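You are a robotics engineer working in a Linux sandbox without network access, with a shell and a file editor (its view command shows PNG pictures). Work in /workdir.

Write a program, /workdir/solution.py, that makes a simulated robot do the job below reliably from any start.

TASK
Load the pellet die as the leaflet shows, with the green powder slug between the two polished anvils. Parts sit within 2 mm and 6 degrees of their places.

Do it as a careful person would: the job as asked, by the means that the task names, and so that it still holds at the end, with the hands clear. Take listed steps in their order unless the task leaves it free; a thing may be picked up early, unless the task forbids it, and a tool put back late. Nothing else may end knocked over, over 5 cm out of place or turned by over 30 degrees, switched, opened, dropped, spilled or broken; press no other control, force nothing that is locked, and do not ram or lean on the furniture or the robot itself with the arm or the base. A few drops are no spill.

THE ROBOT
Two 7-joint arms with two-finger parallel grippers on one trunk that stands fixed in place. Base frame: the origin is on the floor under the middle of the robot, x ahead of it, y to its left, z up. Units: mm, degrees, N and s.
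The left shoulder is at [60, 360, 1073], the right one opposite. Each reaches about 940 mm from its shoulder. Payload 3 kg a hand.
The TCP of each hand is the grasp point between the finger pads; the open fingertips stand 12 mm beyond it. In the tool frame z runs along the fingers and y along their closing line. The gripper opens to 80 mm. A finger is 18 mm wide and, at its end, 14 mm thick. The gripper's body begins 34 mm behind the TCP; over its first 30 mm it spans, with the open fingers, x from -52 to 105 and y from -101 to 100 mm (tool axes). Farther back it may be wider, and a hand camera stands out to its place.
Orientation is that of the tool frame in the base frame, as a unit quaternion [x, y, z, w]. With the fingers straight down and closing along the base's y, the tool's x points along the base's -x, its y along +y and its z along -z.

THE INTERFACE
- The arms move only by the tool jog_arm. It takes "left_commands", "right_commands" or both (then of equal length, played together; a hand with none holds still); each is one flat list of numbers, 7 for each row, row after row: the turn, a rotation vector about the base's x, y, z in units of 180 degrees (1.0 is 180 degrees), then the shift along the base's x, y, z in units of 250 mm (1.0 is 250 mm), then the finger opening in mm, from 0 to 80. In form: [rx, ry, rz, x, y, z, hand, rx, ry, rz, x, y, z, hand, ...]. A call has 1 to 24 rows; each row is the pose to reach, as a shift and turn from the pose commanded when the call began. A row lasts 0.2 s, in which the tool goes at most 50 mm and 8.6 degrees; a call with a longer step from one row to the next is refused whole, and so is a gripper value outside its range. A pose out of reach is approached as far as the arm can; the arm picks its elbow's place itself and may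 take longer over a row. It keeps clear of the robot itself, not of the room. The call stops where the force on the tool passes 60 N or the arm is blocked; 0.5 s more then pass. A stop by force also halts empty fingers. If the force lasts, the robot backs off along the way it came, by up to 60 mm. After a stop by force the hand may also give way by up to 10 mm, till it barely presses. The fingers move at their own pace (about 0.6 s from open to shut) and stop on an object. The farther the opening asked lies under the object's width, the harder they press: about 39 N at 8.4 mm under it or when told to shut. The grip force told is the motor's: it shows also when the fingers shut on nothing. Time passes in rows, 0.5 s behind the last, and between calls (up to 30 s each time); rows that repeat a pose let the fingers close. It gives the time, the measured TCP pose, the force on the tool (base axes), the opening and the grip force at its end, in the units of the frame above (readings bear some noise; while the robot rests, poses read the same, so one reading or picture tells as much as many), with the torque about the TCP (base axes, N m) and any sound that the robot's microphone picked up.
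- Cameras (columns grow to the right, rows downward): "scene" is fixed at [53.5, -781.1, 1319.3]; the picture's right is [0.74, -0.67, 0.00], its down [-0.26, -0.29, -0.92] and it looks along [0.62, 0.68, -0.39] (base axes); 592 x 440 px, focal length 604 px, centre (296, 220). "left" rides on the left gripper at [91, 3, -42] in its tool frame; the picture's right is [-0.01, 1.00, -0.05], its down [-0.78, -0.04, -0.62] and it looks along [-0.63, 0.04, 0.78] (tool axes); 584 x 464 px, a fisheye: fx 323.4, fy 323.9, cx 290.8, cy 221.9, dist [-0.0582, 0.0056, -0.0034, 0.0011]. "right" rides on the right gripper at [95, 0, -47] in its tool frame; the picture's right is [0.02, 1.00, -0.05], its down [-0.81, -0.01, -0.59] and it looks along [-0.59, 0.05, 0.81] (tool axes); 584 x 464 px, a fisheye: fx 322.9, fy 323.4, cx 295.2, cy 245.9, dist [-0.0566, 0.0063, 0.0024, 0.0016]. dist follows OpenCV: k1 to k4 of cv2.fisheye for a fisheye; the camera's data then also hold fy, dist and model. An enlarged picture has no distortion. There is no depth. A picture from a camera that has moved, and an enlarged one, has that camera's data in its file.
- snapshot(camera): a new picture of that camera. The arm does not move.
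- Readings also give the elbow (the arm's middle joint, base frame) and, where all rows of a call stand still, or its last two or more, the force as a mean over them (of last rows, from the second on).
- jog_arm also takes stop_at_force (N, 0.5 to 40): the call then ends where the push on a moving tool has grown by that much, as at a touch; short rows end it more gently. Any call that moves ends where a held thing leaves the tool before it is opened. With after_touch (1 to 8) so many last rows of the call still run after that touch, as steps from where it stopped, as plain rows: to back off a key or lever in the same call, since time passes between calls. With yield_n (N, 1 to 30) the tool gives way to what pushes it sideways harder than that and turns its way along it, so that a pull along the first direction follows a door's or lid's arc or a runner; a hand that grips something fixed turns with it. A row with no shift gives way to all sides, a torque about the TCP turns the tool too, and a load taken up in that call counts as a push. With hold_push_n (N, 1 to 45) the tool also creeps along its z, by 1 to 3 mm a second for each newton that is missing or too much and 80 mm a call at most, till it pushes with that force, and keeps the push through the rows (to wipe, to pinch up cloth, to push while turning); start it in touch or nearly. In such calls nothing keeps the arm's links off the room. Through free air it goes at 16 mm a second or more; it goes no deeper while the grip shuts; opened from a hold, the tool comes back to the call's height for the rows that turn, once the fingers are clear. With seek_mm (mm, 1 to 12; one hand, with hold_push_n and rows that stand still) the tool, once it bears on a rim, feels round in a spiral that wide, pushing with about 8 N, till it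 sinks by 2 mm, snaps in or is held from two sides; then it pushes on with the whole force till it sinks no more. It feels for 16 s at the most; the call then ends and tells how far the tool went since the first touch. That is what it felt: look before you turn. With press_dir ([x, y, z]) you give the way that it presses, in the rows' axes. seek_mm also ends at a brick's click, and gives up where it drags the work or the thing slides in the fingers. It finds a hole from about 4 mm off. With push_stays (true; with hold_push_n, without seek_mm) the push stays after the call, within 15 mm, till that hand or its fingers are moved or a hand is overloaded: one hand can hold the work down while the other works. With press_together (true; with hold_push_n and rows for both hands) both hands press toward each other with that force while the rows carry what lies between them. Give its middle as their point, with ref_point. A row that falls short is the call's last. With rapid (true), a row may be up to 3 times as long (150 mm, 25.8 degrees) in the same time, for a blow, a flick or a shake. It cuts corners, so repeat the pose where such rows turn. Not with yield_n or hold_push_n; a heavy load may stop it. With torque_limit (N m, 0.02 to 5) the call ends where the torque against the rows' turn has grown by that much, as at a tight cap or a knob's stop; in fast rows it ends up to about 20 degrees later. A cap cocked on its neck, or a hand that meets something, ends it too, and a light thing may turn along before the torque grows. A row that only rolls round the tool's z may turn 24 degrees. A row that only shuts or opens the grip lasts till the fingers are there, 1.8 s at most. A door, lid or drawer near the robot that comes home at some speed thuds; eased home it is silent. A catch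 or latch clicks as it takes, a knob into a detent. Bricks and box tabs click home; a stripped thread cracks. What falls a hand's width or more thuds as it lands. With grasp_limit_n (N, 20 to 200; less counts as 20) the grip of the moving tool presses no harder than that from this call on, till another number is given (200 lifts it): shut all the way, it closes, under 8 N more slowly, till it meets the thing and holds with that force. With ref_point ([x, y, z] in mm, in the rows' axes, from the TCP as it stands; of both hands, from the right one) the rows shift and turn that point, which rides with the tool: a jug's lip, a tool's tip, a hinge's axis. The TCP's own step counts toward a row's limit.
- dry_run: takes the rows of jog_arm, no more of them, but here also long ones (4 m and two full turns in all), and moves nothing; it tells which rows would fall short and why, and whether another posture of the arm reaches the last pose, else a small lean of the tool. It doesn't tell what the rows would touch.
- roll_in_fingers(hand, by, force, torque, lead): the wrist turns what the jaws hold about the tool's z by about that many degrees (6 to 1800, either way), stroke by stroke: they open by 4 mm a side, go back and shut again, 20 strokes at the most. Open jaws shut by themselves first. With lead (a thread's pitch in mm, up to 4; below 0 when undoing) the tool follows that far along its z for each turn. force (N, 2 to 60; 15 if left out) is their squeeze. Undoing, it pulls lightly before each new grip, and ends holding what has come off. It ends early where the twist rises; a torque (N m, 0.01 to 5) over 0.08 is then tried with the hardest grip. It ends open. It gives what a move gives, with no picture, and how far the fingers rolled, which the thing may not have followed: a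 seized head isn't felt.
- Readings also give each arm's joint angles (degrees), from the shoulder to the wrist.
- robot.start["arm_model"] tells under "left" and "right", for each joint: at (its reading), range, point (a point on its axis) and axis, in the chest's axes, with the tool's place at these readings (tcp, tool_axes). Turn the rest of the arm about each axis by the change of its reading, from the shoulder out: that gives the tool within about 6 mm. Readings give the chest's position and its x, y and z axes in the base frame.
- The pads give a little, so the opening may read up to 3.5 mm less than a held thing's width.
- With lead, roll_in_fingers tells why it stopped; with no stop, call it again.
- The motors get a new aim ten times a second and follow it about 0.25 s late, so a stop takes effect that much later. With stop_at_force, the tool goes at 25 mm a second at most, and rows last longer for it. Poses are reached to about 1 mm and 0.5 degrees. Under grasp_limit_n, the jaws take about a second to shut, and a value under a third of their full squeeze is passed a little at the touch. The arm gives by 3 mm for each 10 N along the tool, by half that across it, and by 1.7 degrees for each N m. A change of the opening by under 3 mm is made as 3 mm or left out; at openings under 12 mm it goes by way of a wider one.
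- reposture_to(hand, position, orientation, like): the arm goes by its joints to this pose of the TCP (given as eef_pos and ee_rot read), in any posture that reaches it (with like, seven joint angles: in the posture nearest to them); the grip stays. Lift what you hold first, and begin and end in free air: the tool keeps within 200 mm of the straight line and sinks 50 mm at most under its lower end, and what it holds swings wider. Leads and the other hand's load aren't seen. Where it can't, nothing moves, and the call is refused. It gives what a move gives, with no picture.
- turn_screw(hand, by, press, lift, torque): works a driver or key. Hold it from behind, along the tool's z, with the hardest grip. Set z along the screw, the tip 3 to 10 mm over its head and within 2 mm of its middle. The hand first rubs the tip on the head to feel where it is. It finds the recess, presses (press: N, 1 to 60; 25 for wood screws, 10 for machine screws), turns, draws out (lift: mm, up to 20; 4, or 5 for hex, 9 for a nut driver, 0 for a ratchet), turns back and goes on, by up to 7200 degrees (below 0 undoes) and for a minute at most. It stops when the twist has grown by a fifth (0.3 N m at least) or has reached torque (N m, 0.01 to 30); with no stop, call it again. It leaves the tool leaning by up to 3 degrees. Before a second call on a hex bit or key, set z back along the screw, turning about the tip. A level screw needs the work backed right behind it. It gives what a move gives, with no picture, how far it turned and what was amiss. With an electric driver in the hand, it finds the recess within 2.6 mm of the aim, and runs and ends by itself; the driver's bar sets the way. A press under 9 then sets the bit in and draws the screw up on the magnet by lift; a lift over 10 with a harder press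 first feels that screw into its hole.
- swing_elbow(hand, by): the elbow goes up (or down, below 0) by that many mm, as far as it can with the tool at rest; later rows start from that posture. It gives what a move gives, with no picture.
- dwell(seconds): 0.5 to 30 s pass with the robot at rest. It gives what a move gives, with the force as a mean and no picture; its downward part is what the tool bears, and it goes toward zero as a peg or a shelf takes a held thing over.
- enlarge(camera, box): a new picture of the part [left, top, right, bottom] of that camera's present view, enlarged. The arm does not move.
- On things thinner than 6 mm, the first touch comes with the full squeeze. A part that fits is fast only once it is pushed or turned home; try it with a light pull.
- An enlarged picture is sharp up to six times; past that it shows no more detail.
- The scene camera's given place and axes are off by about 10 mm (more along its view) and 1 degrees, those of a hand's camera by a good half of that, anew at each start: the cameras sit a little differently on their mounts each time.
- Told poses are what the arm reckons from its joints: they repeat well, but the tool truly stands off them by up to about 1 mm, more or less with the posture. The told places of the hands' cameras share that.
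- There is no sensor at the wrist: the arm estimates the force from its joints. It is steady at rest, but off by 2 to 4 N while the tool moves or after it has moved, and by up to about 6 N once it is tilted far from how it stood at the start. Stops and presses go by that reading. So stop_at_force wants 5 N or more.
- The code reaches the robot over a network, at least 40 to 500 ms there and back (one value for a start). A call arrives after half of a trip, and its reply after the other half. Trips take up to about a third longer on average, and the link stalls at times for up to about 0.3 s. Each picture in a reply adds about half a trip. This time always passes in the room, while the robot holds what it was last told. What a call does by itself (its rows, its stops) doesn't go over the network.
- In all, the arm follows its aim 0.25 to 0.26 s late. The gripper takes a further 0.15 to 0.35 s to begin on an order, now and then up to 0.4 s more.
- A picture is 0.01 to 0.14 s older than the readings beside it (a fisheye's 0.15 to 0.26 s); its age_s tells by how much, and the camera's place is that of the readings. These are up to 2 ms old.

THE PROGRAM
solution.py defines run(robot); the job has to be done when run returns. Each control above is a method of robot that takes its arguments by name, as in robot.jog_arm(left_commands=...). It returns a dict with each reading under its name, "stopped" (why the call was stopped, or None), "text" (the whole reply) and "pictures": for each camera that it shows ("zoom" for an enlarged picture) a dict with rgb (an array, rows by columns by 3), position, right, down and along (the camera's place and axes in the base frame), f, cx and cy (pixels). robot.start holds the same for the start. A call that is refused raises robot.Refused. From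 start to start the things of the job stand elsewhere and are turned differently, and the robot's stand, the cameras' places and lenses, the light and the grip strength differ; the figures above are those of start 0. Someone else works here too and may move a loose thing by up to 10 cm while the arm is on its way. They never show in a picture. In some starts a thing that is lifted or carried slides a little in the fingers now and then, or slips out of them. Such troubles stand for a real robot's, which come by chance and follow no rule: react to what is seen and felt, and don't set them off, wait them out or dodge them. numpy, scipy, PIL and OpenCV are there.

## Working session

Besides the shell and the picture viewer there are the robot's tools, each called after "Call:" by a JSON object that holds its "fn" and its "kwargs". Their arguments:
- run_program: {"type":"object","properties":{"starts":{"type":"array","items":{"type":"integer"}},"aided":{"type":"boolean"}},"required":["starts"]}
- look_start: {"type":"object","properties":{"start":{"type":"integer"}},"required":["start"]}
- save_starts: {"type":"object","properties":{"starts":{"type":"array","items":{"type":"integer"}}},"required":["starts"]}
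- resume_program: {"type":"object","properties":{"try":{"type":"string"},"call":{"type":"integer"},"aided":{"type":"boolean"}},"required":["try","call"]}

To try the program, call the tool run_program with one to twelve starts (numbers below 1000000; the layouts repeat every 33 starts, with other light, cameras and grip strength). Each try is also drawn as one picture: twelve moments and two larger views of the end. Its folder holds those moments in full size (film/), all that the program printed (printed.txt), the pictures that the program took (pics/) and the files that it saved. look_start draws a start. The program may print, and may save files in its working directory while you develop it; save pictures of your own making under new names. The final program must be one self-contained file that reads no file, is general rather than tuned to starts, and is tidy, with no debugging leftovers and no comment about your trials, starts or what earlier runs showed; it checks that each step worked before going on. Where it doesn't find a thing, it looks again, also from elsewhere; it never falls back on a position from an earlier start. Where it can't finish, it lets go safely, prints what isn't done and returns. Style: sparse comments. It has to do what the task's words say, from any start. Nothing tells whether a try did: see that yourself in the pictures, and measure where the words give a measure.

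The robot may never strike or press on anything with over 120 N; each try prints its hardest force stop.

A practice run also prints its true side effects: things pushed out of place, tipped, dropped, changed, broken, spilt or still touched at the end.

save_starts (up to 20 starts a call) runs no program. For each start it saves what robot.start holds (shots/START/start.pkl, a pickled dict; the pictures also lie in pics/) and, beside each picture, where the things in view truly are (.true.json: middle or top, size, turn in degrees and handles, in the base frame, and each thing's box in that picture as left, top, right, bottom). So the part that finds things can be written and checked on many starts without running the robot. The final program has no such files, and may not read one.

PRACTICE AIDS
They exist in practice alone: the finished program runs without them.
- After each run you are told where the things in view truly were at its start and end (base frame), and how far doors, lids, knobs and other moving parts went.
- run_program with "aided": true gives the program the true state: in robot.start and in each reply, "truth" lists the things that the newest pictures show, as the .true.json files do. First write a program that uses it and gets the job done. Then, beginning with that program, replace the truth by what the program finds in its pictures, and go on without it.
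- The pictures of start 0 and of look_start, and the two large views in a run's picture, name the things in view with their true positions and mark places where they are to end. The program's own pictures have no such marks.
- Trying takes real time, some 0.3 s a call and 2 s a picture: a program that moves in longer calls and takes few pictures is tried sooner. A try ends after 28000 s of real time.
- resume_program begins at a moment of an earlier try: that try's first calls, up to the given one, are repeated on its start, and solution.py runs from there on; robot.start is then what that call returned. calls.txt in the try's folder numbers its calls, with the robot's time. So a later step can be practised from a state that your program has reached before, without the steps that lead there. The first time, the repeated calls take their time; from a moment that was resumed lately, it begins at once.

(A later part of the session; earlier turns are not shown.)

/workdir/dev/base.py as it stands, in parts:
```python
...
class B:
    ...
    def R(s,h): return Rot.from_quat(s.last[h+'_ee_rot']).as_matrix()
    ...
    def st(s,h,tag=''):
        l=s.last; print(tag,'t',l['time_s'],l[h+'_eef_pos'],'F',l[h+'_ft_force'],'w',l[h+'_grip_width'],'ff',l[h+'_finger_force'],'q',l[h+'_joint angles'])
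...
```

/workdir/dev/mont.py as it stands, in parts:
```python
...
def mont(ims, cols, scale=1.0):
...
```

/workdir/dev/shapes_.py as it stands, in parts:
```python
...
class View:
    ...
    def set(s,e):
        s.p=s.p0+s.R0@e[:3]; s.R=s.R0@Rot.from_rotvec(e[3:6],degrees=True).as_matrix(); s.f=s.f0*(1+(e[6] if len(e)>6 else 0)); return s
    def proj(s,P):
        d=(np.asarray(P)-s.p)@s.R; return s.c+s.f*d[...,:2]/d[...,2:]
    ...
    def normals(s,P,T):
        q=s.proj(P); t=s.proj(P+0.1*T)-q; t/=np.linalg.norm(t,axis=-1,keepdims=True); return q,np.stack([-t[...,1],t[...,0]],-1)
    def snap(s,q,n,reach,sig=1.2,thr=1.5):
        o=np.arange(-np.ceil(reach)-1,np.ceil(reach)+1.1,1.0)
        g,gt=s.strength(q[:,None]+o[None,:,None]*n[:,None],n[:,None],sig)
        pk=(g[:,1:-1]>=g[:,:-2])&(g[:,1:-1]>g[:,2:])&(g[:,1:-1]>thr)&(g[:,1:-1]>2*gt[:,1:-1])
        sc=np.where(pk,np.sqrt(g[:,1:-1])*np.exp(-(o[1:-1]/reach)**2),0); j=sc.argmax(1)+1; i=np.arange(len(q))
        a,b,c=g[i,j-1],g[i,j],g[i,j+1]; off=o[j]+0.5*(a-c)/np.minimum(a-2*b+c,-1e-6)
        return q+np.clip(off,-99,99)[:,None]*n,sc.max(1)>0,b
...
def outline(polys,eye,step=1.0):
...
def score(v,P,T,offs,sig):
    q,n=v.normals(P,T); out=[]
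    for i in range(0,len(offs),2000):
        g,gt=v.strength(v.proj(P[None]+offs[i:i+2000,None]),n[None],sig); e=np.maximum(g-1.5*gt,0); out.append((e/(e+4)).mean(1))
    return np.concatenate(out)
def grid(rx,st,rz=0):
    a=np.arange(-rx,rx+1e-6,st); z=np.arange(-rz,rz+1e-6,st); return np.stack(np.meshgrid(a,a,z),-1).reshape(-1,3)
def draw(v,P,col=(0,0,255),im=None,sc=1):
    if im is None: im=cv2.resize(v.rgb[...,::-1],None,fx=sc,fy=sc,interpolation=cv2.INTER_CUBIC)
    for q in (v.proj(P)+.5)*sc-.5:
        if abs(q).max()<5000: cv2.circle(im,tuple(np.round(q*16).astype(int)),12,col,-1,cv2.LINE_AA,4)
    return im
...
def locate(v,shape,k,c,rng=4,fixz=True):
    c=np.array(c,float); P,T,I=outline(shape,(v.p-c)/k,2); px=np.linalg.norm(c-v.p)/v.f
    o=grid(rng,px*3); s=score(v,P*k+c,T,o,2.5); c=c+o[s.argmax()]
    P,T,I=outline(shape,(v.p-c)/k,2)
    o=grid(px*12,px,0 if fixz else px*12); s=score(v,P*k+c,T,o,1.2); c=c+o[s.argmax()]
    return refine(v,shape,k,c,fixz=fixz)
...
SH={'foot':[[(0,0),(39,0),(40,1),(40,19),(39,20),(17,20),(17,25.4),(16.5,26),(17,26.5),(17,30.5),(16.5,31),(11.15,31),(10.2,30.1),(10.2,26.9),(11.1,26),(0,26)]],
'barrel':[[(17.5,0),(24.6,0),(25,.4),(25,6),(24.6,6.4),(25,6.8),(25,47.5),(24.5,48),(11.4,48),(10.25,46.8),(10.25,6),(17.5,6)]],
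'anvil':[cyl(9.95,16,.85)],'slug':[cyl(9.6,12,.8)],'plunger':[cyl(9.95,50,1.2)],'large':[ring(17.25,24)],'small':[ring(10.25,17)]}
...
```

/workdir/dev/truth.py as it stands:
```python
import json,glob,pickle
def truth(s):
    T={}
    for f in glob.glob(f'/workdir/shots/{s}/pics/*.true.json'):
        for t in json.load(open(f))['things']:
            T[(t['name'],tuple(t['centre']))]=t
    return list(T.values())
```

View /workdir/dev/m1.png

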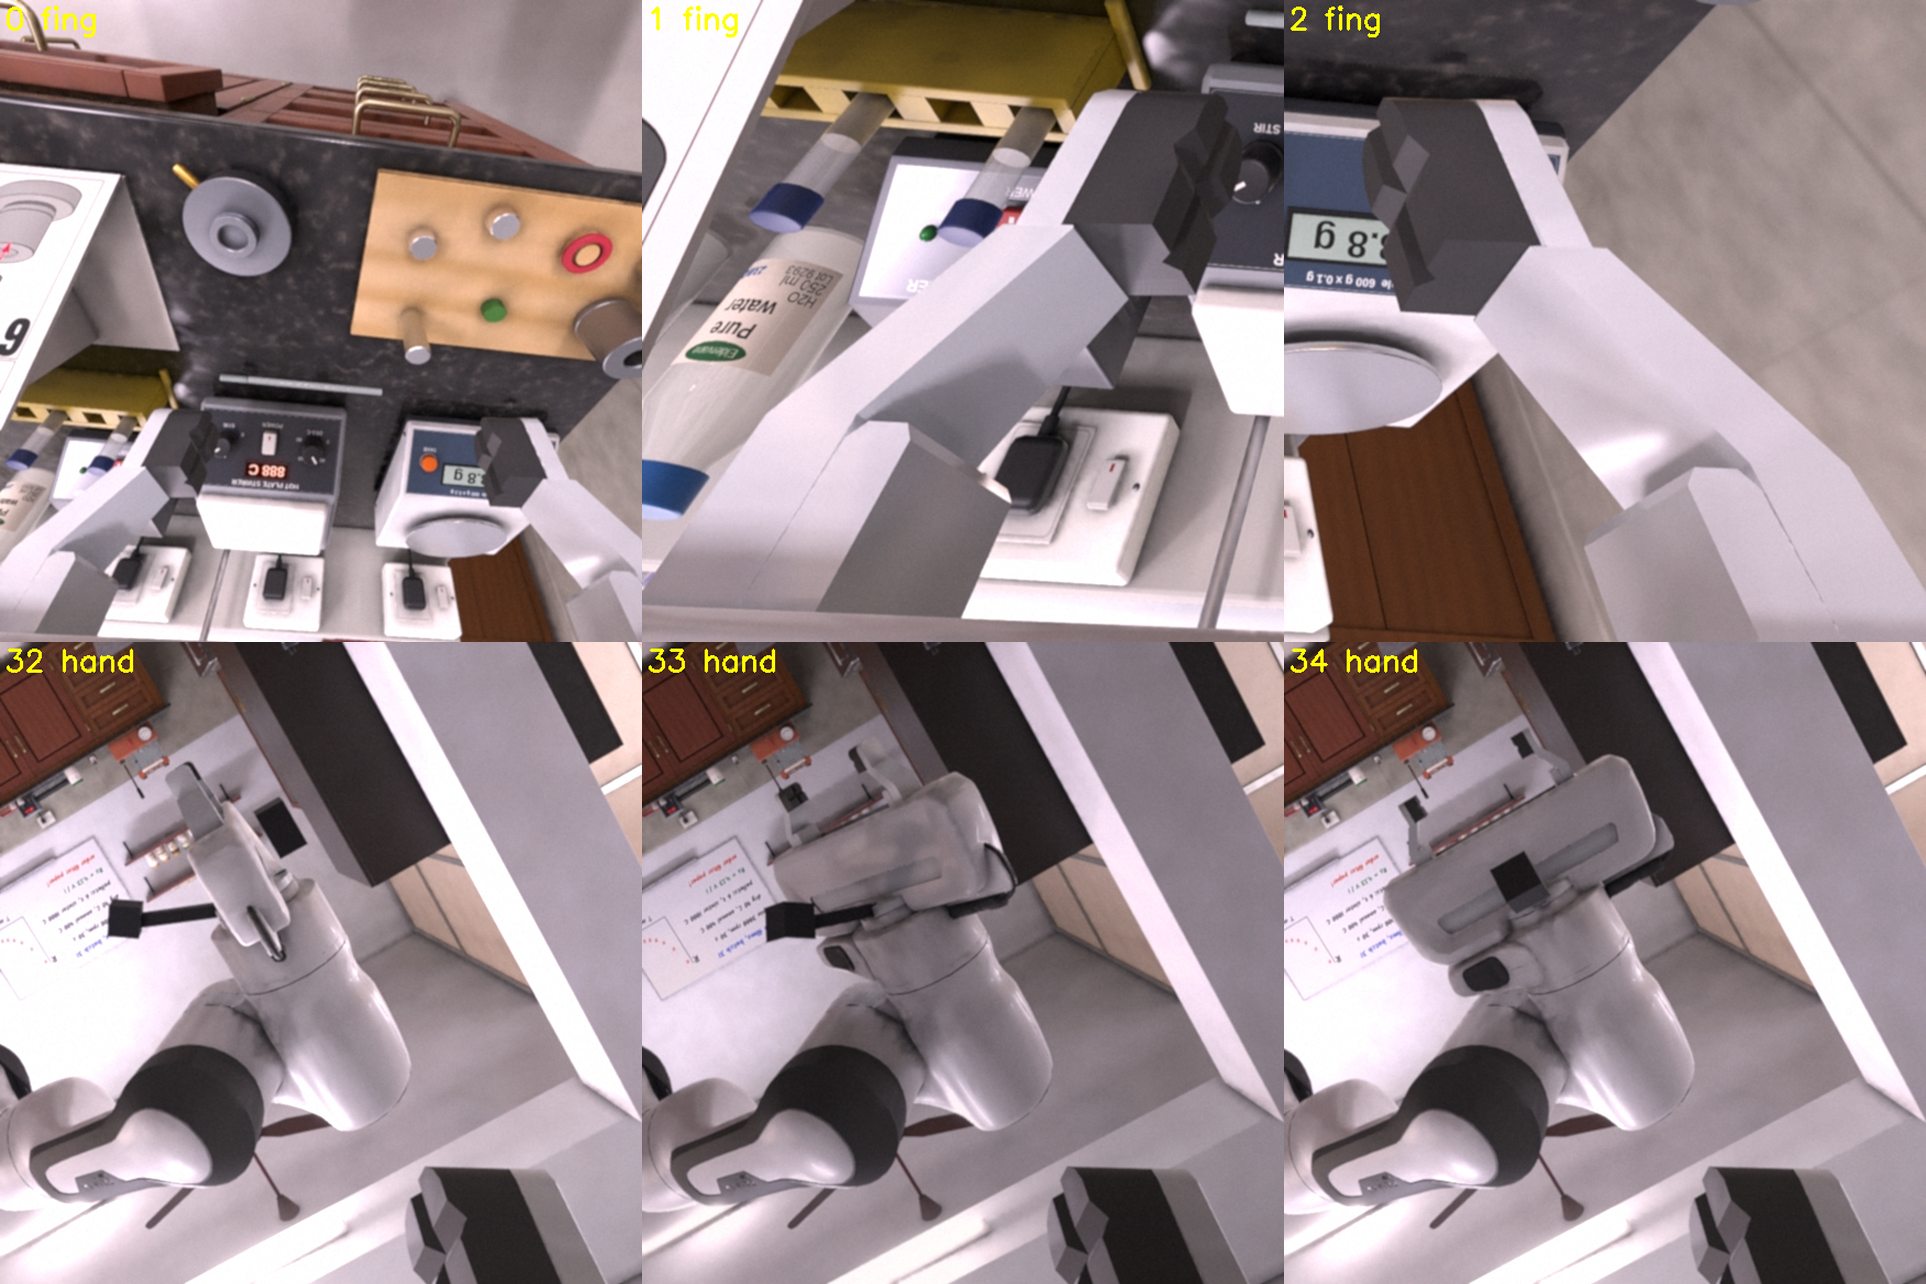

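```bash
cd /workdir && cat > dev/t5.py <<'EOF'
import sys,pickle; sys.path.insert(0,'dev')
from shapes_ import *; from mont import mont
np.set_printoptions(precision=2,suppress=True,linewidth=150)
OUT={}
for s in (0,9,21,29):
  L=pickle.load(open(f'runs/021_start{s}/log.pkl','rb'))
  for h in('left','right'):
    Ps=[p for p in L if p['tag']=='foot' and p['hand']==h]
    t=[t for t in Ps[0]['state']['truth'] if t['name']=='die foot'][0]; k=t['size'][0]/80; y=np.radians(t['yaw']-90)
    c=np.array(t['centre'])+[8.6*k*np.cos(y),8.6*k*np.sin(y),-15.5*k]; V=[]
    for p in Ps:
        v=View(p); P,T,I=outline(SH['foot'],(v.p-c)/k,3); o=grid(15,1,0); best=[]
        for z in np.arange(-24,25,2.):
            oo=(o+[0,0,z])@v.R.T; sc=score(v,P*k+c,T,oo,3); best.append((sc.max(),tuple(oo[sc.argmax()])))
        cc,sc=locate(v,SH['foot'],k,c+max(best)[1],2,False); V.append((v,cc))
    x=np.r_[np.zeros(6),c,k]
    for it in range(4):
        obs=[]
        for v,cc in V:
            if it: v.set(x[:6]); cc=x[6:9]
            P,Tn,I=outline(SH['foot'],(v.p-cc)/x[9],1); q,n=v.normals(P*x[9]+cc,Tn); m,ok,st=v.snap(q,n,2,1,2.5)
            ok&=(q.min(1)>3)&(q.max(1)<580); obs.append((v,P[ok],m[ok],n[ok]))
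        res=lambda x:[((v.set(x[:6]).proj(P*x[9]+x[6:9])-m)*n).sum(1) for v,P,m,n in obs]
        x=least_squares(lambda x:np.concatenate(res(x)),x,loss='soft_l1',f_scale=.5,x_scale='jac').x
    print(s,h,'e',x[:6],'dc',x[6:9]-c,'k %.4f %.3f'%(x[9],k),[float(np.median(abs(z)).round(2)) for z in res(x)])
    OUT[s,h]=x
pickle.dump(OUT,open('dev/ref.pkl','wb'))
p=Ps[0]; print({k:v for k,v in p.items() if k not in('rgb','state')},p['state'][h+'_eef_pos'],p['state'][h+'_ee_rot'])
EOF
time python3 dev/t5.py
```

```text
0 left e [ -1.94   3.03 -15.76   0.    -0.27  -0.19] dc [-0.08  0.15 -0.2 ] k 0.9522 0.950 [0.28, 0.29, 0.88, 0.48, 0.64, 0.8, 0.49]
0 right e [-5.44  2.9   8.05  0.41 -0.49 -0.23] dc [ 0.09  0.84 -0.55] k 0.9547 0.950 [0.86, 0.7, 0.56, 0.39, 1.05, 0.22, 0.51]
9 left e [-1.41 -0.4  -1.66  0.18  0.04 -0.17] dc [ 0.66  0.42 -0.71] k 1.0389 1.038 [0.37, 0.43, 0.78, 1.34, 0.52, 0.93, 0.67]
9 right e [ 2.47 -1.72  1.82  0.04 -0.54 -0.15] dc [ 0.43 -0.09 -0.28] k 1.0356 1.038 [0.41, 0.37, 0.6, 0.35, 0.61, 0.46, 1.06]
21 left e [ 3.77 -8.02  7.41 -0.19  0.35  0.22] dc [ 0.07  0.19 -0.14] k 1.0635 1.062 [0.21, 0.39, 0.62, 0.21, 0.24, 0.34, 0.79]
21 right e [ 1.63 -1.12  0.01  0.2  -0.26  0.8 ] dc [ 0.05 -0.09 -0.05] k 1.0664 1.062 [0.17, 0.74, 0.57, 0.37, 0.66, 0.29, 0.26]
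29 left e [  0.45  -6.25 -10.94  -0.12   0.25  -0.59] dc [-0.99  1.07 -0.14] k 1.0795 1.087 [0.54, 0.27, 0.5, 0.78, 0.57, 0.81, 0.75]
29 right e [ 0.94  1.73  2.74 -0.28 -0.04  0.04] dc [-0.68 -0.97  1.07] k 1.0786 1.087 [0.29, 0.34, 0.34, 0.3, 0.22, 0.21, 0.23]
{'position': array([ 547.3,   -7.8, 1022.5]), 'right': array([-0.02,  1.  ,  0.03]), 'down': array([0.87, 0.  , 0.5 ]), 'along': array([ 0.5 ,  0.04, -0.86]), 'f': 824.7, 'cx': 597.1, 'cy': 268.6, 'age_s': 0.239, 'tag': 'foot', 'hand': 'right'} [637.0, -14.6, 975.8] [0.001, 1.0, 0.0, -0.001]
real	1m58.565s
user	2m7.934s
sys	0m3.612s
```

```bash
cd /workdir && cat > dev/t6.py <<'EOF'
import sys,pickle; sys.path.insert(0,'dev')
from shapes_ import *; from mont import mont
np.set_printoptions(precision=2,suppress=True,linewidth=150)
ref=pickle.load(open('dev/ref.pkl','rb'))
L=pickle.load(open(f'runs/021_start9/log.pkl','rb'))
pts={2:(1284,dict(A=(1476,99),B=(1535,244),C=(1478,316),D1=(1527,113),D2=(1593,248),E=(1606,248),G=(1850,468),G2=(1926,605),H=(1630,507),I=(1381,98),J=(1402,312),K=(1513,100),M=(1440,238))),
1:(642,dict(A=(1133,91),B=(1068,223),C=(1128,295),E=(1013,228),G=(765,415),I=(1216,95),K=(1101,91),M=(1155,228),J=(1198,294),G2=(655,585)))}
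for i,(o,D) in pts.items():
    p=L[i]; v=View(p).set(ref[9,'left'][:6]); R=Rot.from_quat(p['state']['left_ee_rot']).as_matrix(); t=np.array(p['state']['left_eef_pos']); print(p['state']['left_grip_width'])
    for n,(x,y) in D.items():
        d=R.T@v.R@np.r_[(np.array([x-o,y])/1.1-v.c)/v.f,1]; e=R.T@(v.p-t)
        print(n,[(e+d*(X*(-1 if n in 'CHJ' else 1)-e[0])/d[0]-[0,40 if i==2 else -40,0]) for X in(8.75,10.5)])
ims=[]
for s in (0,21,29):
    L=pickle.load(open(f'runs/021_start{s}/log.pkl','rb')); ims+=[L[i]['rgb'][...,::-1] for i in(3,6,19,22)]
cv2.imwrite('dev/m1.png',mont(ims,4,.8))
EOF
python3 dev/t6.py
```

```text
80.0
A [array([8.75, 9.67, 9.97]), array([10.5 ,  8.67,  8.85])]
B [array([ 8.75,  9.13, -5.77]), array([10.5 ,  8.13, -6.55])]
C [array([-8.75,  9.03, -5.78]), array([-10.5 ,   9.85,  -5.13])]
D1 [array([ 8.75, 14.82,  8.38]), array([10.5, 13.7,  7.3])]
D2 [array([ 8.75, 14.73, -5.97]), array([10.5 , 13.62, -6.75])]
E [array([ 8.75, 16.03, -5.93]), array([10.5 , 14.89, -6.72])]
G [array([  8.75,  26.92, -22.35]), array([ 10.5 ,  25.55, -22.78])]
G2 [array([  8.75,  26.33, -30.09]), array([ 10.5 ,  24.97, -30.36])]
H [array([ -8.75,  17.08, -21.54]), array([-10.5 ,  18.04, -21.17])]
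I [array([ 8.75, -1.35,  9.75]), array([10.5 , -2.13,  8.64])]
J [array([-8.75,  0.57, -5.63]), array([-10.5 ,   1.24,  -4.98])]
K [array([ 8.75, 13.93,  9.97]), array([10.5 , 12.84,  8.85])]
M [array([ 8.75, -0.16, -5.48]), array([10.5 , -0.96, -6.27])]
80.0
A [array([ 8.75, -9.08,  9.7 ]), array([10.5 , -7.99,  8.59])]
B [array([ 8.75, -8.54, -5.83]), array([10.5 , -7.46, -6.62])]
C [array([-8.75, -7.73, -5.9 ]), array([-10.5 ,  -8.61,  -5.25])]
E [array([  8.75, -14.01,  -6.5 ]), array([ 10.5 , -12.82,  -7.27])]
G [array([  8.75, -26.19, -22.55]), array([ 10.5 , -24.74, -22.98])]
I [array([8.75, 1.27, 9.47]), array([10.5 ,  2.14,  8.37])]
K [array([  8.75, -12.98,   9.58]), array([ 10.5 , -11.81,   8.47])]
M [array([ 8.75,  0.84, -6.06]), array([10.5 ,  1.72, -6.84])]
J [array([-8.75,  0.54, -5.55]), array([-10.5 ,  -0.19,  -4.9 ])]
G2 [array([  8.75, -25.48, -32.92]), array([ 10.5 , -24.04, -33.13])]
```

View /workdir/dev/m1.png

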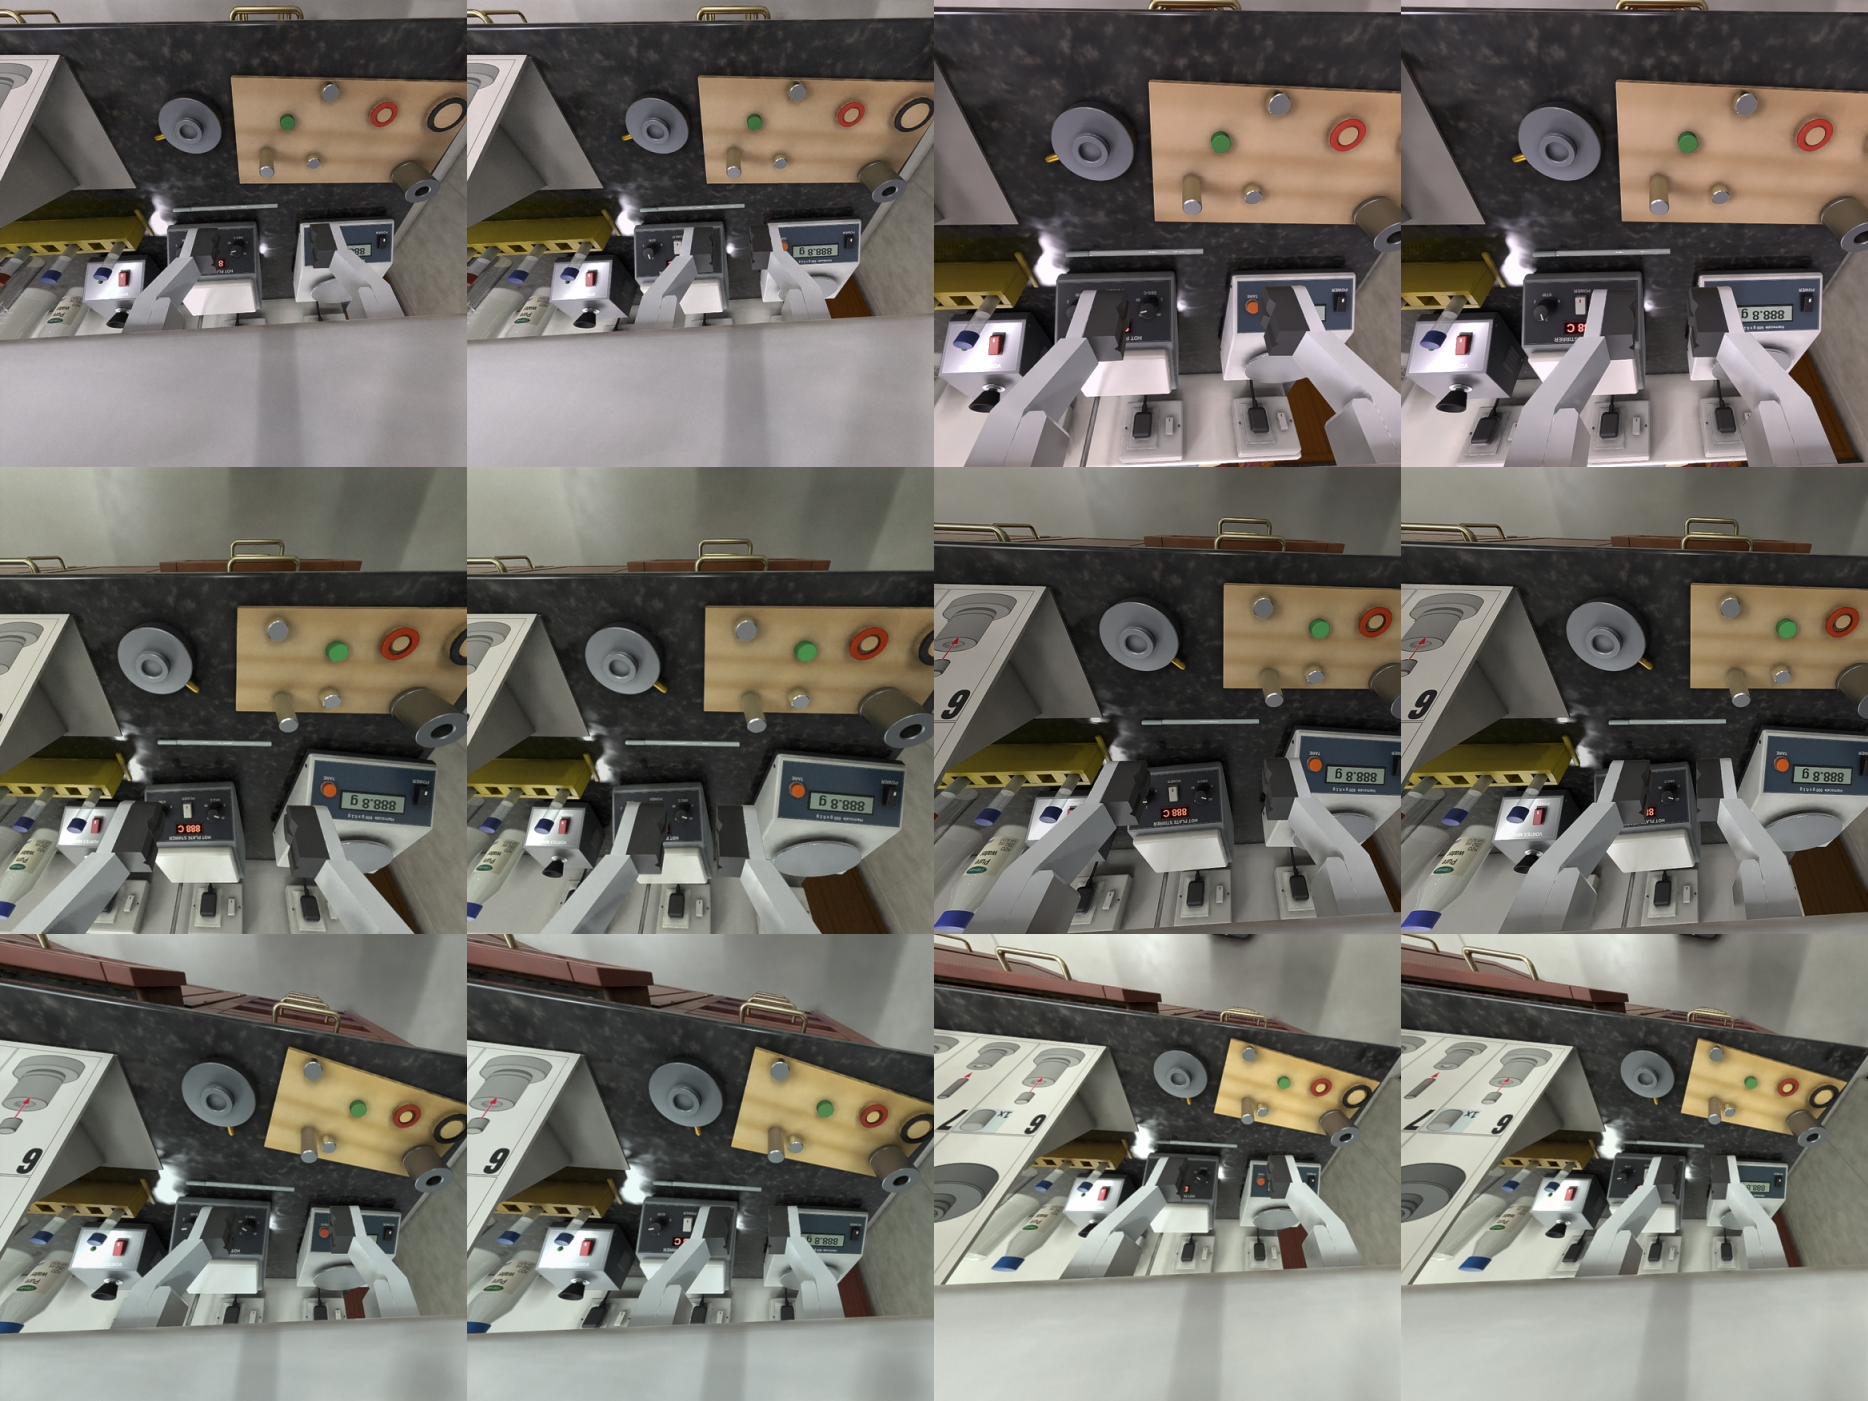

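```bash
cd /workdir && cat > dev/t7.py <<'EOF'
import sys,pickle; sys.path.insert(0,'dev')
from shapes_ import *; from mont import mont
np.set_printoptions(precision=2,suppress=True,linewidth=170)
ref=pickle.load(open('dev/ref.pkl','rb'))
C0=dict(A=(8.7,10.1,10.9),B=(8.7,9.6,-5.2),D1=(8.7,15,9.2),D2=(8.7,15,-5.3),E=(8.7,16,-5.4),G=(10.4,26.2,-22.4),H=(-10.4,18.5,-21),I=(8.7,0,10.8),K=(8.7,14.2,10.8),M=(8.7,0,-5.1),B2=(8.7,9.3,-5.3))
N=list(C0); X0=np.array([C0[n] for n in N],float)
SEG=[('A','B'),('B2','-B2'),('D1','D2'),('E','G'),('-B2','H'),('I','K'),('-M','-B'),('M','B')]
def pt(X,n): return X[N.index(n[1:])]*[-1,1,1] if n[0]=='-' else X[N.index(n)]
u=np.linspace(.12,.88,14)[:,None]
def model(X,w):
    P=np.concatenate([pt(X,a)*(1-u)+pt(X,b)*u for a,b in SEG])+[0,w/2,0]; T=np.concatenate([(pt(X,b)-pt(X,a))+0*u for a,b in SEG]); T/=np.linalg.norm(T,axis=1,keepdims=True)
    return np.r_[P,P*[1,-1,1]],np.r_[T,T*[1,-1,1]]
S=[]
for s in (0,9,21,29):
  L=pickle.load(open(f'runs/021_start{s}/log.pkl','rb'))
  for h in('left','right'):
    V=[View(p) for p in L if p['tag']=='fing' and p['hand']==h]; W=[View(p) for p in L if p['tag']=='foot' and p['hand']==h]
    for v in V: st=v.pic['state']; v.tR=Rot.from_quat(st[h+'_ee_rot']).as_matrix(); v.tp=np.array(st[h+'_eef_pos']); v.w=st[h+'_grip_width']
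    S.append([s,h,V,W,ref[s,h].copy()]); print(s,h,[v.w for v in V],v.tR.T@(v.p0-v.tp))
X=X0.copy()
def fobs(V,e,X,reach):
    O=[]
    for v in V:
        v.set(e); P,T=model(X,v.w); q,n=v.normals(P@v.tR.T+v.tp,T@v.tR.T); m,ok,st=v.snap(q,n,max(1.5,reach*v.f/110),1.2,3); ok&=(q.min(1)>3)&(q.max(1)<580); O.append((v,ok,m[ok],n[ok])); v._g={}
    return O
def fres(O,e,X): return np.concatenate([((v.set(e).proj(model(X,v.w)[0][ok]@v.tR.T+v.tp)-m)*n).sum(1) for v,ok,m,n in O])
WO=[]
for s,h,V,W,x in S:
    obs=[]
    for v in W:
        v.set(x[:6]); cc=x[6:9]; P,Tn,I=outline(SH['foot'],(v.p-cc)/x[9],4); q,n=v.normals(P*x[9]+cc,Tn); m,ok,st=v.snap(q,n,2,1,2.5); ok&=(q.min(1)>3)&(q.max(1)<580); obs.append((v,P[ok],m[ok],n[ok])); v._g={}
    WO.append(obs)
wres=lambda obs,x:np.concatenate([((v.set(x[:6]).proj(P*x[9]+x[6:9])-m)*n).sum(1) for v,P,m,n in obs])
for reach in (1.5,.8,.4,.25,.25):
    O=[fobs(V,x[:6],X,reach) for s,h,V,W,x in S]
    for it in range(4):
        n=X.size+80; Hs=np.zeros((n,n)); g=np.zeros(n)
        for j,(s,h,V,W,x) in enumerate(S):
            f=lambda z:np.r_[fres(O[j],z[:6],z[10:].reshape(-1,3)),.3*wres(WO[j],z[:10])]
            z=np.r_[x,X.ravel()]; r=f(z); J=np.stack([(f(z+1e-4*d)-r)/1e-4 for d in np.eye(len(z))],1); w=1/(1+(r/(reach*3))**2)
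            ix=np.r_[10*j:10*j+10,80:n]; Hs[np.ix_(ix,ix)]+=J.T@(w[:,None]*J); g[ix]+=J.T@(w*r)
        Hs[80:,80:]+=np.eye(X.size)*3; g[80:]+=3*(X-X0).ravel(); d=-np.linalg.solve(Hs,g); X+=d[80:].reshape(-1,3)
        for j in range(8): S[j][4]+=d[10*j:10*j+10]
print({n:x.round(2).tolist() for n,x in zip(N,X)}); ims=[]
for j,(s,h,V,W,x) in enumerate(S):
    print(s,h,x[:6],'vs foot-only',x[:6]-ref[s,h][:6],'k %.4f'%x[9],np.median(abs(fres(O[j],x[:6],X))).round(2),np.median(abs(wres(WO[j],x))).round(2))
    for sel in ([1,2,7,8],[1,2]):
        e=least_squares(lambda e:fres([O[j][i] for i in sel],e,X),x[:6],loss='cauchy',f_scale=.7).x; print('      fingers only',e-x[:6])
    v=V[1+j%2].set(x[:6]); ims.append(draw(v,model(X,v.w)[0]@v.tR.T+v.tp))
cv2.imwrite('dev/m1.png',mont(ims,4,.8)); pickle.dump({(s,h):x for s,h,V,W,x in S},open('dev/ref2.pkl','wb'))
EOF
time python3 dev/t7.py
```

```text
0 left [80.0, 80.0, 80.0, 49.9, 49.9, 49.9, 19.8, 19.8, 19.8] [ 90.41   3.72 -41.5 ]
0 right [80.0, 80.0, 80.0, 49.9, 49.9, 49.9, 19.8, 19.8, 19.8] [ 95.5  -0.1 -47.1]
9 left [80.0, 80.0, 80.0, 50.0, 50.0, 50.0, 20.0, 20.0, 20.0] [ 89.9   3.7 -41.6]
9 right [80.0, 80.0, 80.0, 50.0, 50.0, 50.0, 20.0, 20.0, 20.0] [ 83.9   5.4 -42.1]
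21 left [80.0, 80.0, 80.0, 50.0, 50.0, 50.0, 20.0, 20.0, 20.0] [ 86.1   1.  -41.9]
21 right [80.0, 80.0, 80.0, 50.0, 50.0, 50.0, 20.0, 20.0, 20.0] [ 89.    6.8 -45.3]
29 left [79.9, 79.9, 79.9, 50.0, 50.0, 50.0, 20.1, 20.1, 20.1] [ 88.8    6.71 -44.21]
29 right [79.9, 79.9, 79.9, 50.0, 50.0, 50.0, 20.1, 20.1, 20.1] [ 89.61   6.23 -46.73]
{'A': [8.48, 9.54, 10.9], 'B': [8.92, 9.38, -5.5], 'D1': [8.82, 14.24, 9.19], 'D2': [8.65, 14.42, -5.31], 'E': [8.78, 15.59, -5.63], 'G': [10.43, 25.41, -22.85], 'H': [-10.41, 17.18, -21.75], 'I': [7.03, -0.09, 11.09], 'K': [6.32, 14.05, 11.69], 'M': [8.72, -0.0, -5.36], 'B2': [9.2, 8.06, -5.84]}
0 left [ -2.17   3.06 -15.78   0.07  -0.16  -0.18] vs foot-only [-0.22  0.03 -0.02  0.07  0.1   0.01] k 0.9528 0.22 0.55
      fingers only [-0.27  0.2  -0.15  0.12  0.14 -0.01]
      fingers only [ 0.02  0.15 -0.19  0.1   0.03  0.04]
0 right [-4.44  3.46  8.17  0.48 -0.79 -0.1 ] vs foot-only [ 1.    0.56  0.12  0.07 -0.3   0.13] k 0.9524 0.24 0.63
      fingers only [ 0.11 -0.18  0.02 -0.1  -0.02  0.02]
      fingers only [-0.15 -0.19 -0.02 -0.09  0.09 -0.04]
9 left [-1.22 -0.54 -1.39  0.16 -0.1   0.02] vs foot-only [ 0.19 -0.15  0.27 -0.02 -0.14  0.19] k 1.0381 0.23 0.66
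      fingers only [ 0.14 -0.01  0.04 -0.03 -0.07  0.03]
      fingers only [ 0.25 -0.01  0.05 -0.03 -0.11  0.06]
9 right [ 3.04 -1.98  2.4  -0.03 -0.69  0.24] vs foot-only [ 0.57 -0.26  0.58 -0.07 -0.15  0.39] k 1.0328 0.24 0.51
      fingers only [ 0.   -0.06  0.04 -0.06  0.02  0.02]
      fingers only [ 0.14 -0.03  0.03 -0.07 -0.03  0.05]
21 left [ 4.36 -8.21  7.11 -0.23  0.15  0.43] vs foot-only [ 0.59 -0.19 -0.29 -0.04 -0.2   0.2 ] k 1.0674 0.24 0.47
      fingers only [ 0.13  0.04 -0.01  0.02 -0.04  0.04]
      fingers only [ 0.05  0.03 -0.01  0.01 -0.01  0.02]
21 right [ 1.4  -0.84 -0.15  0.29 -0.19  0.6 ] vs foot-only [-0.24  0.28 -0.16  0.1   0.08 -0.2 ] k 1.0657 0.22 0.44
      fingers only [-0.02 -0.04  0.01 -0.02 -0.01 -0.03]
      fingers only [-0.41  0.01 -0.13  0.03  0.15 -0.13]
29 left [  1.61  -5.52 -11.92  -0.04  -0.1   -0.15] vs foot-only [ 1.16  0.73 -0.99  0.08 -0.35  0.44] k 1.0845 0.2 0.79
      fingers only [ 0.04 -0.05  0.05 -0.04  0.01  0.03]
      fingers only [ 1.2   0.43  0.15  0.18 -0.45  0.26]
29 right [ 0.97  0.97  3.23 -0.42 -0.08 -0.04] vs foot-only [ 0.04 -0.76  0.49 -0.14 -0.05 -0.09] k 1.0798 0.19 0.48
      fingers only [ 0.26  0.13 -0.11  0.11 -0.14  0.06]
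      fingers only [ 0.92  0.23  0.07  0.1  -0.39  0.22]
real	0m12.782s
user	0m20.540s
sys	0m1.253s
```

View /workdir/dev/m1.png

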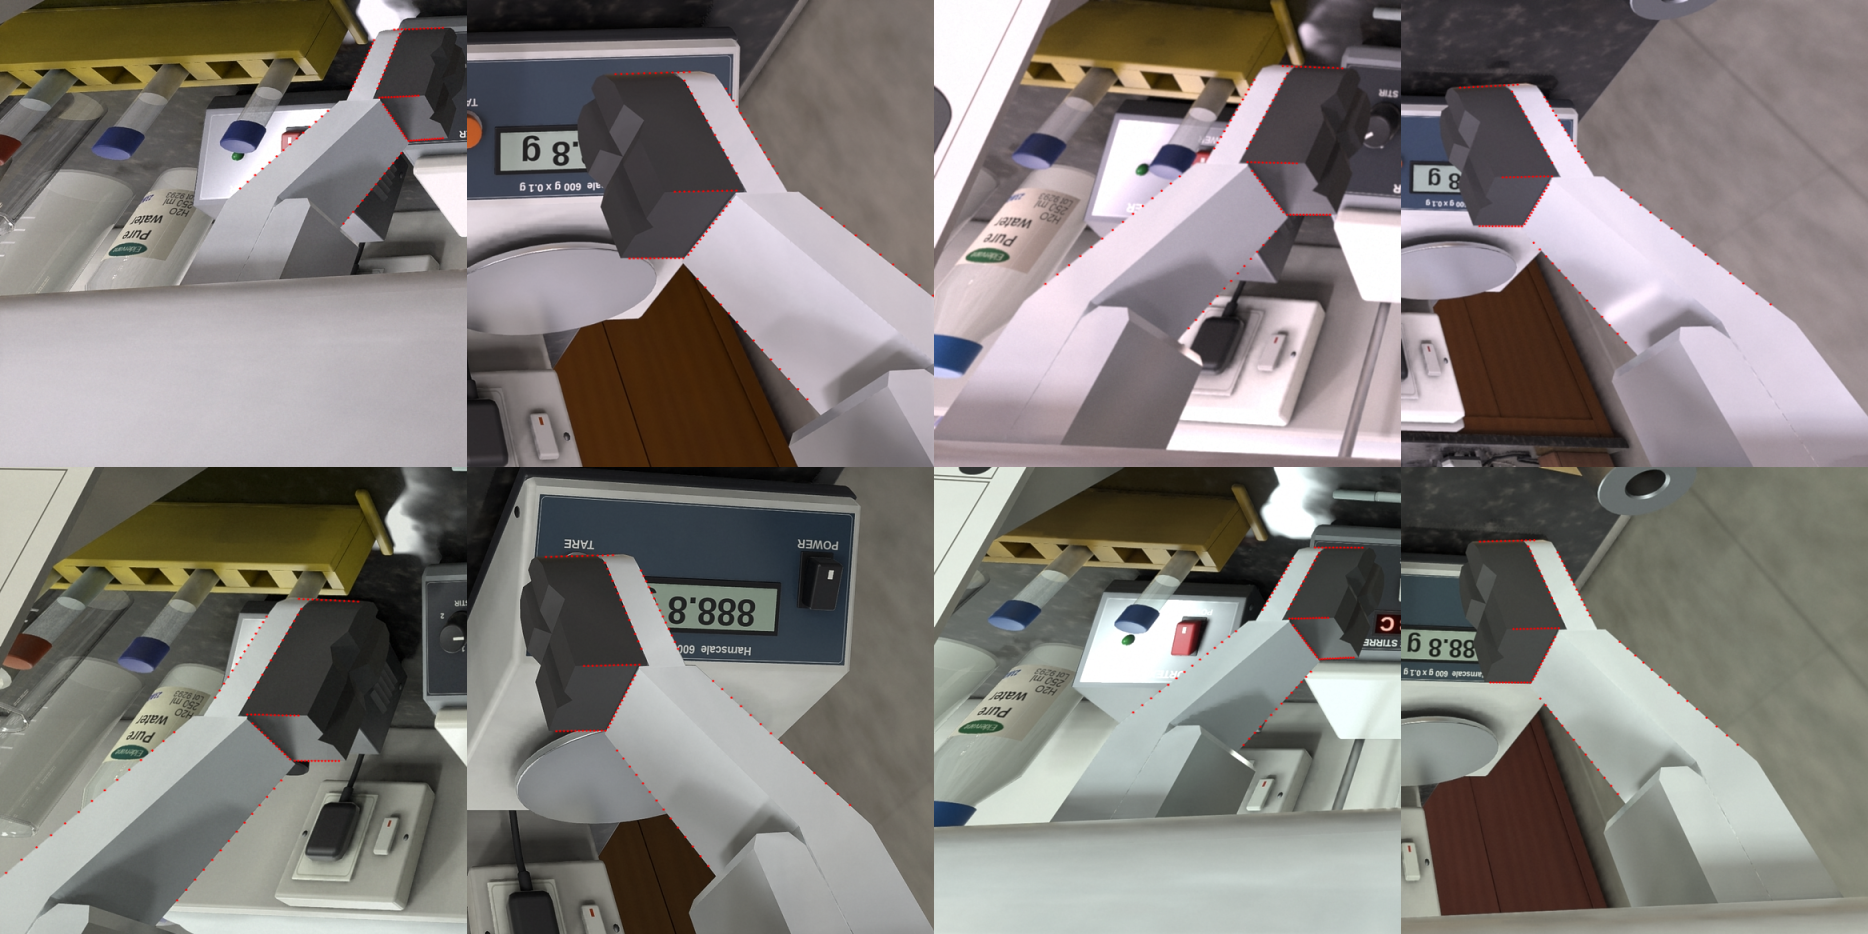

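```bash
cd /workdir && cat > dev/t8.py <<'EOF'
import sys,pickle; sys.path.insert(0,'dev')
import numpy as np, cv2
from truth import truth; from cam import proj; from mont import mont
np.set_printoptions(precision=2,suppress=True,linewidth=170)
S={}; ims=[]
for s in range(36):
    d=pickle.load(open(f'shots/{s}/start.pkl','rb')); T=truth(s)
    for h in('left','right'):
        p=d['pictures'][h]; im=cv2.GaussianBlur(p['rgb'],(0,0),1).astype(np.float32); l=np.log(im+4); a=l[...,0]-l[...,1]; b=l[...,1]-l[...,2]; ok=im.max(2)>40
        a-=np.median(a[ok]); b-=np.median(b[ok]); g=im.mean(2)
        for t in T:
            if t['name'] in('die parts board','green powder slug','small seal ring','yellow tube rack'):
                q=proj(p,t['centre']).astype(int)
                if 40<q[0]<540 and 30<q[1]<290:
                    w=np.s_[q[1]-20:q[1]+20,q[0]-20:q[0]+20]; A,B,G=a[w].ravel(),b[w].ravel(),g[w].ravel()
                    i={'die':np.argsort(A+B)[600:1200],'gre':np.argsort(A)[:40],'sma':np.argsort(-A)[:60],'yel':np.argsort(-B)[:200]}[t['name'][:3]]
                    S.setdefault(t['name'],[]).append([np.median(x[i]) for x in(A,B,G)])
        L=[t for t in T if t['name']=='die leaflet']
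        if L:
            L=L[0]; y=np.radians(L['yaw']+90); q=proj(p,np.array(L['centre'])+[-130*np.cos(y),-130*np.sin(y),-330]+np.outer(np.linspace(0,500,30),[-np.sin(y),np.cos(y),0])).astype(int); q=q[(q.min(1)>10)&(q[:,0]<570)&(q[:,1]<450)]
            if len(q)>9: S.setdefault('cab',[]).append([np.median(x[q[:,1],q[:,0]]) for x in(a,b,g)])
for n in S: print(n,len(S[n]),'\n',np.percentile(S[n],[0,5,25,50,75,95,100],axis=0).T)
from shapes_ import *
ref=pickle.load(open('dev/ref2.pkl','rb'))
for s in (0,9,21,29):
    L=pickle.load(open(f'runs/021_start{s}/log.pkl','rb')); t=[t for t in truth(s) if t['name']=='die leaflet'][0]
    for i in (3,19):
        v=View(L[i]).set(ref[s,L[i]['hand']][:6]); u=np.linspace(0,1,21)[:,None]; R=Rot.from_euler('z',t['yaw']+90,degrees=True)
        P=np.concatenate([np.array(a)*(1-u)+np.array(b)*u for a,b in(((0,0,3),(139,0,265)),((0,0,3),(0,-420,3)),((0,0,3),(193,0,3)),((193,0,3),(193,-200,3)))])
        ims.append(draw(v,R.apply(P+[-96.5,210,-132.5])+t['centre']))
cv2.imwrite('dev/m1.png',mont(ims,4,.8))
EOF
python3 dev/t8.py
```

```text
green powder slug 52 
 [[ -0.57  -0.56  -0.53  -0.48  -0.46  -0.41  -0.39]
 [  0.36   0.38   0.45   0.49   0.53   0.62   0.7 ]
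 [ 59.33  65.49  75.63  81.17  89.33  98.48 122.67]]
small seal ring 47 
 [[  0.48   0.54   0.72   0.82   0.9    1.     1.04]
 [ -0.12  -0.03   0.16   0.23   0.41   0.56   0.6 ]
 [ 54.5   56.25  62.17  68.67  74.42  91.92 104.5 ]]
die parts board 48 
 [[  0.09   0.1    0.11   0.14   0.16   0.17   0.17]
 [  0.16   0.19   0.24   0.28   0.3    0.36   0.38]
 [103.   109.58 120.37 126.5  140.08 153.33 161.33]]
cab 66 
 [[  0.     0.15   0.27   0.36   0.43   0.57   0.62]
 [ -0.05  -0.01   0.05   0.09   0.21   0.31   0.37]
 [ 30.    36.96  50.58  62.08  75.17  92.29 136.83]]
```

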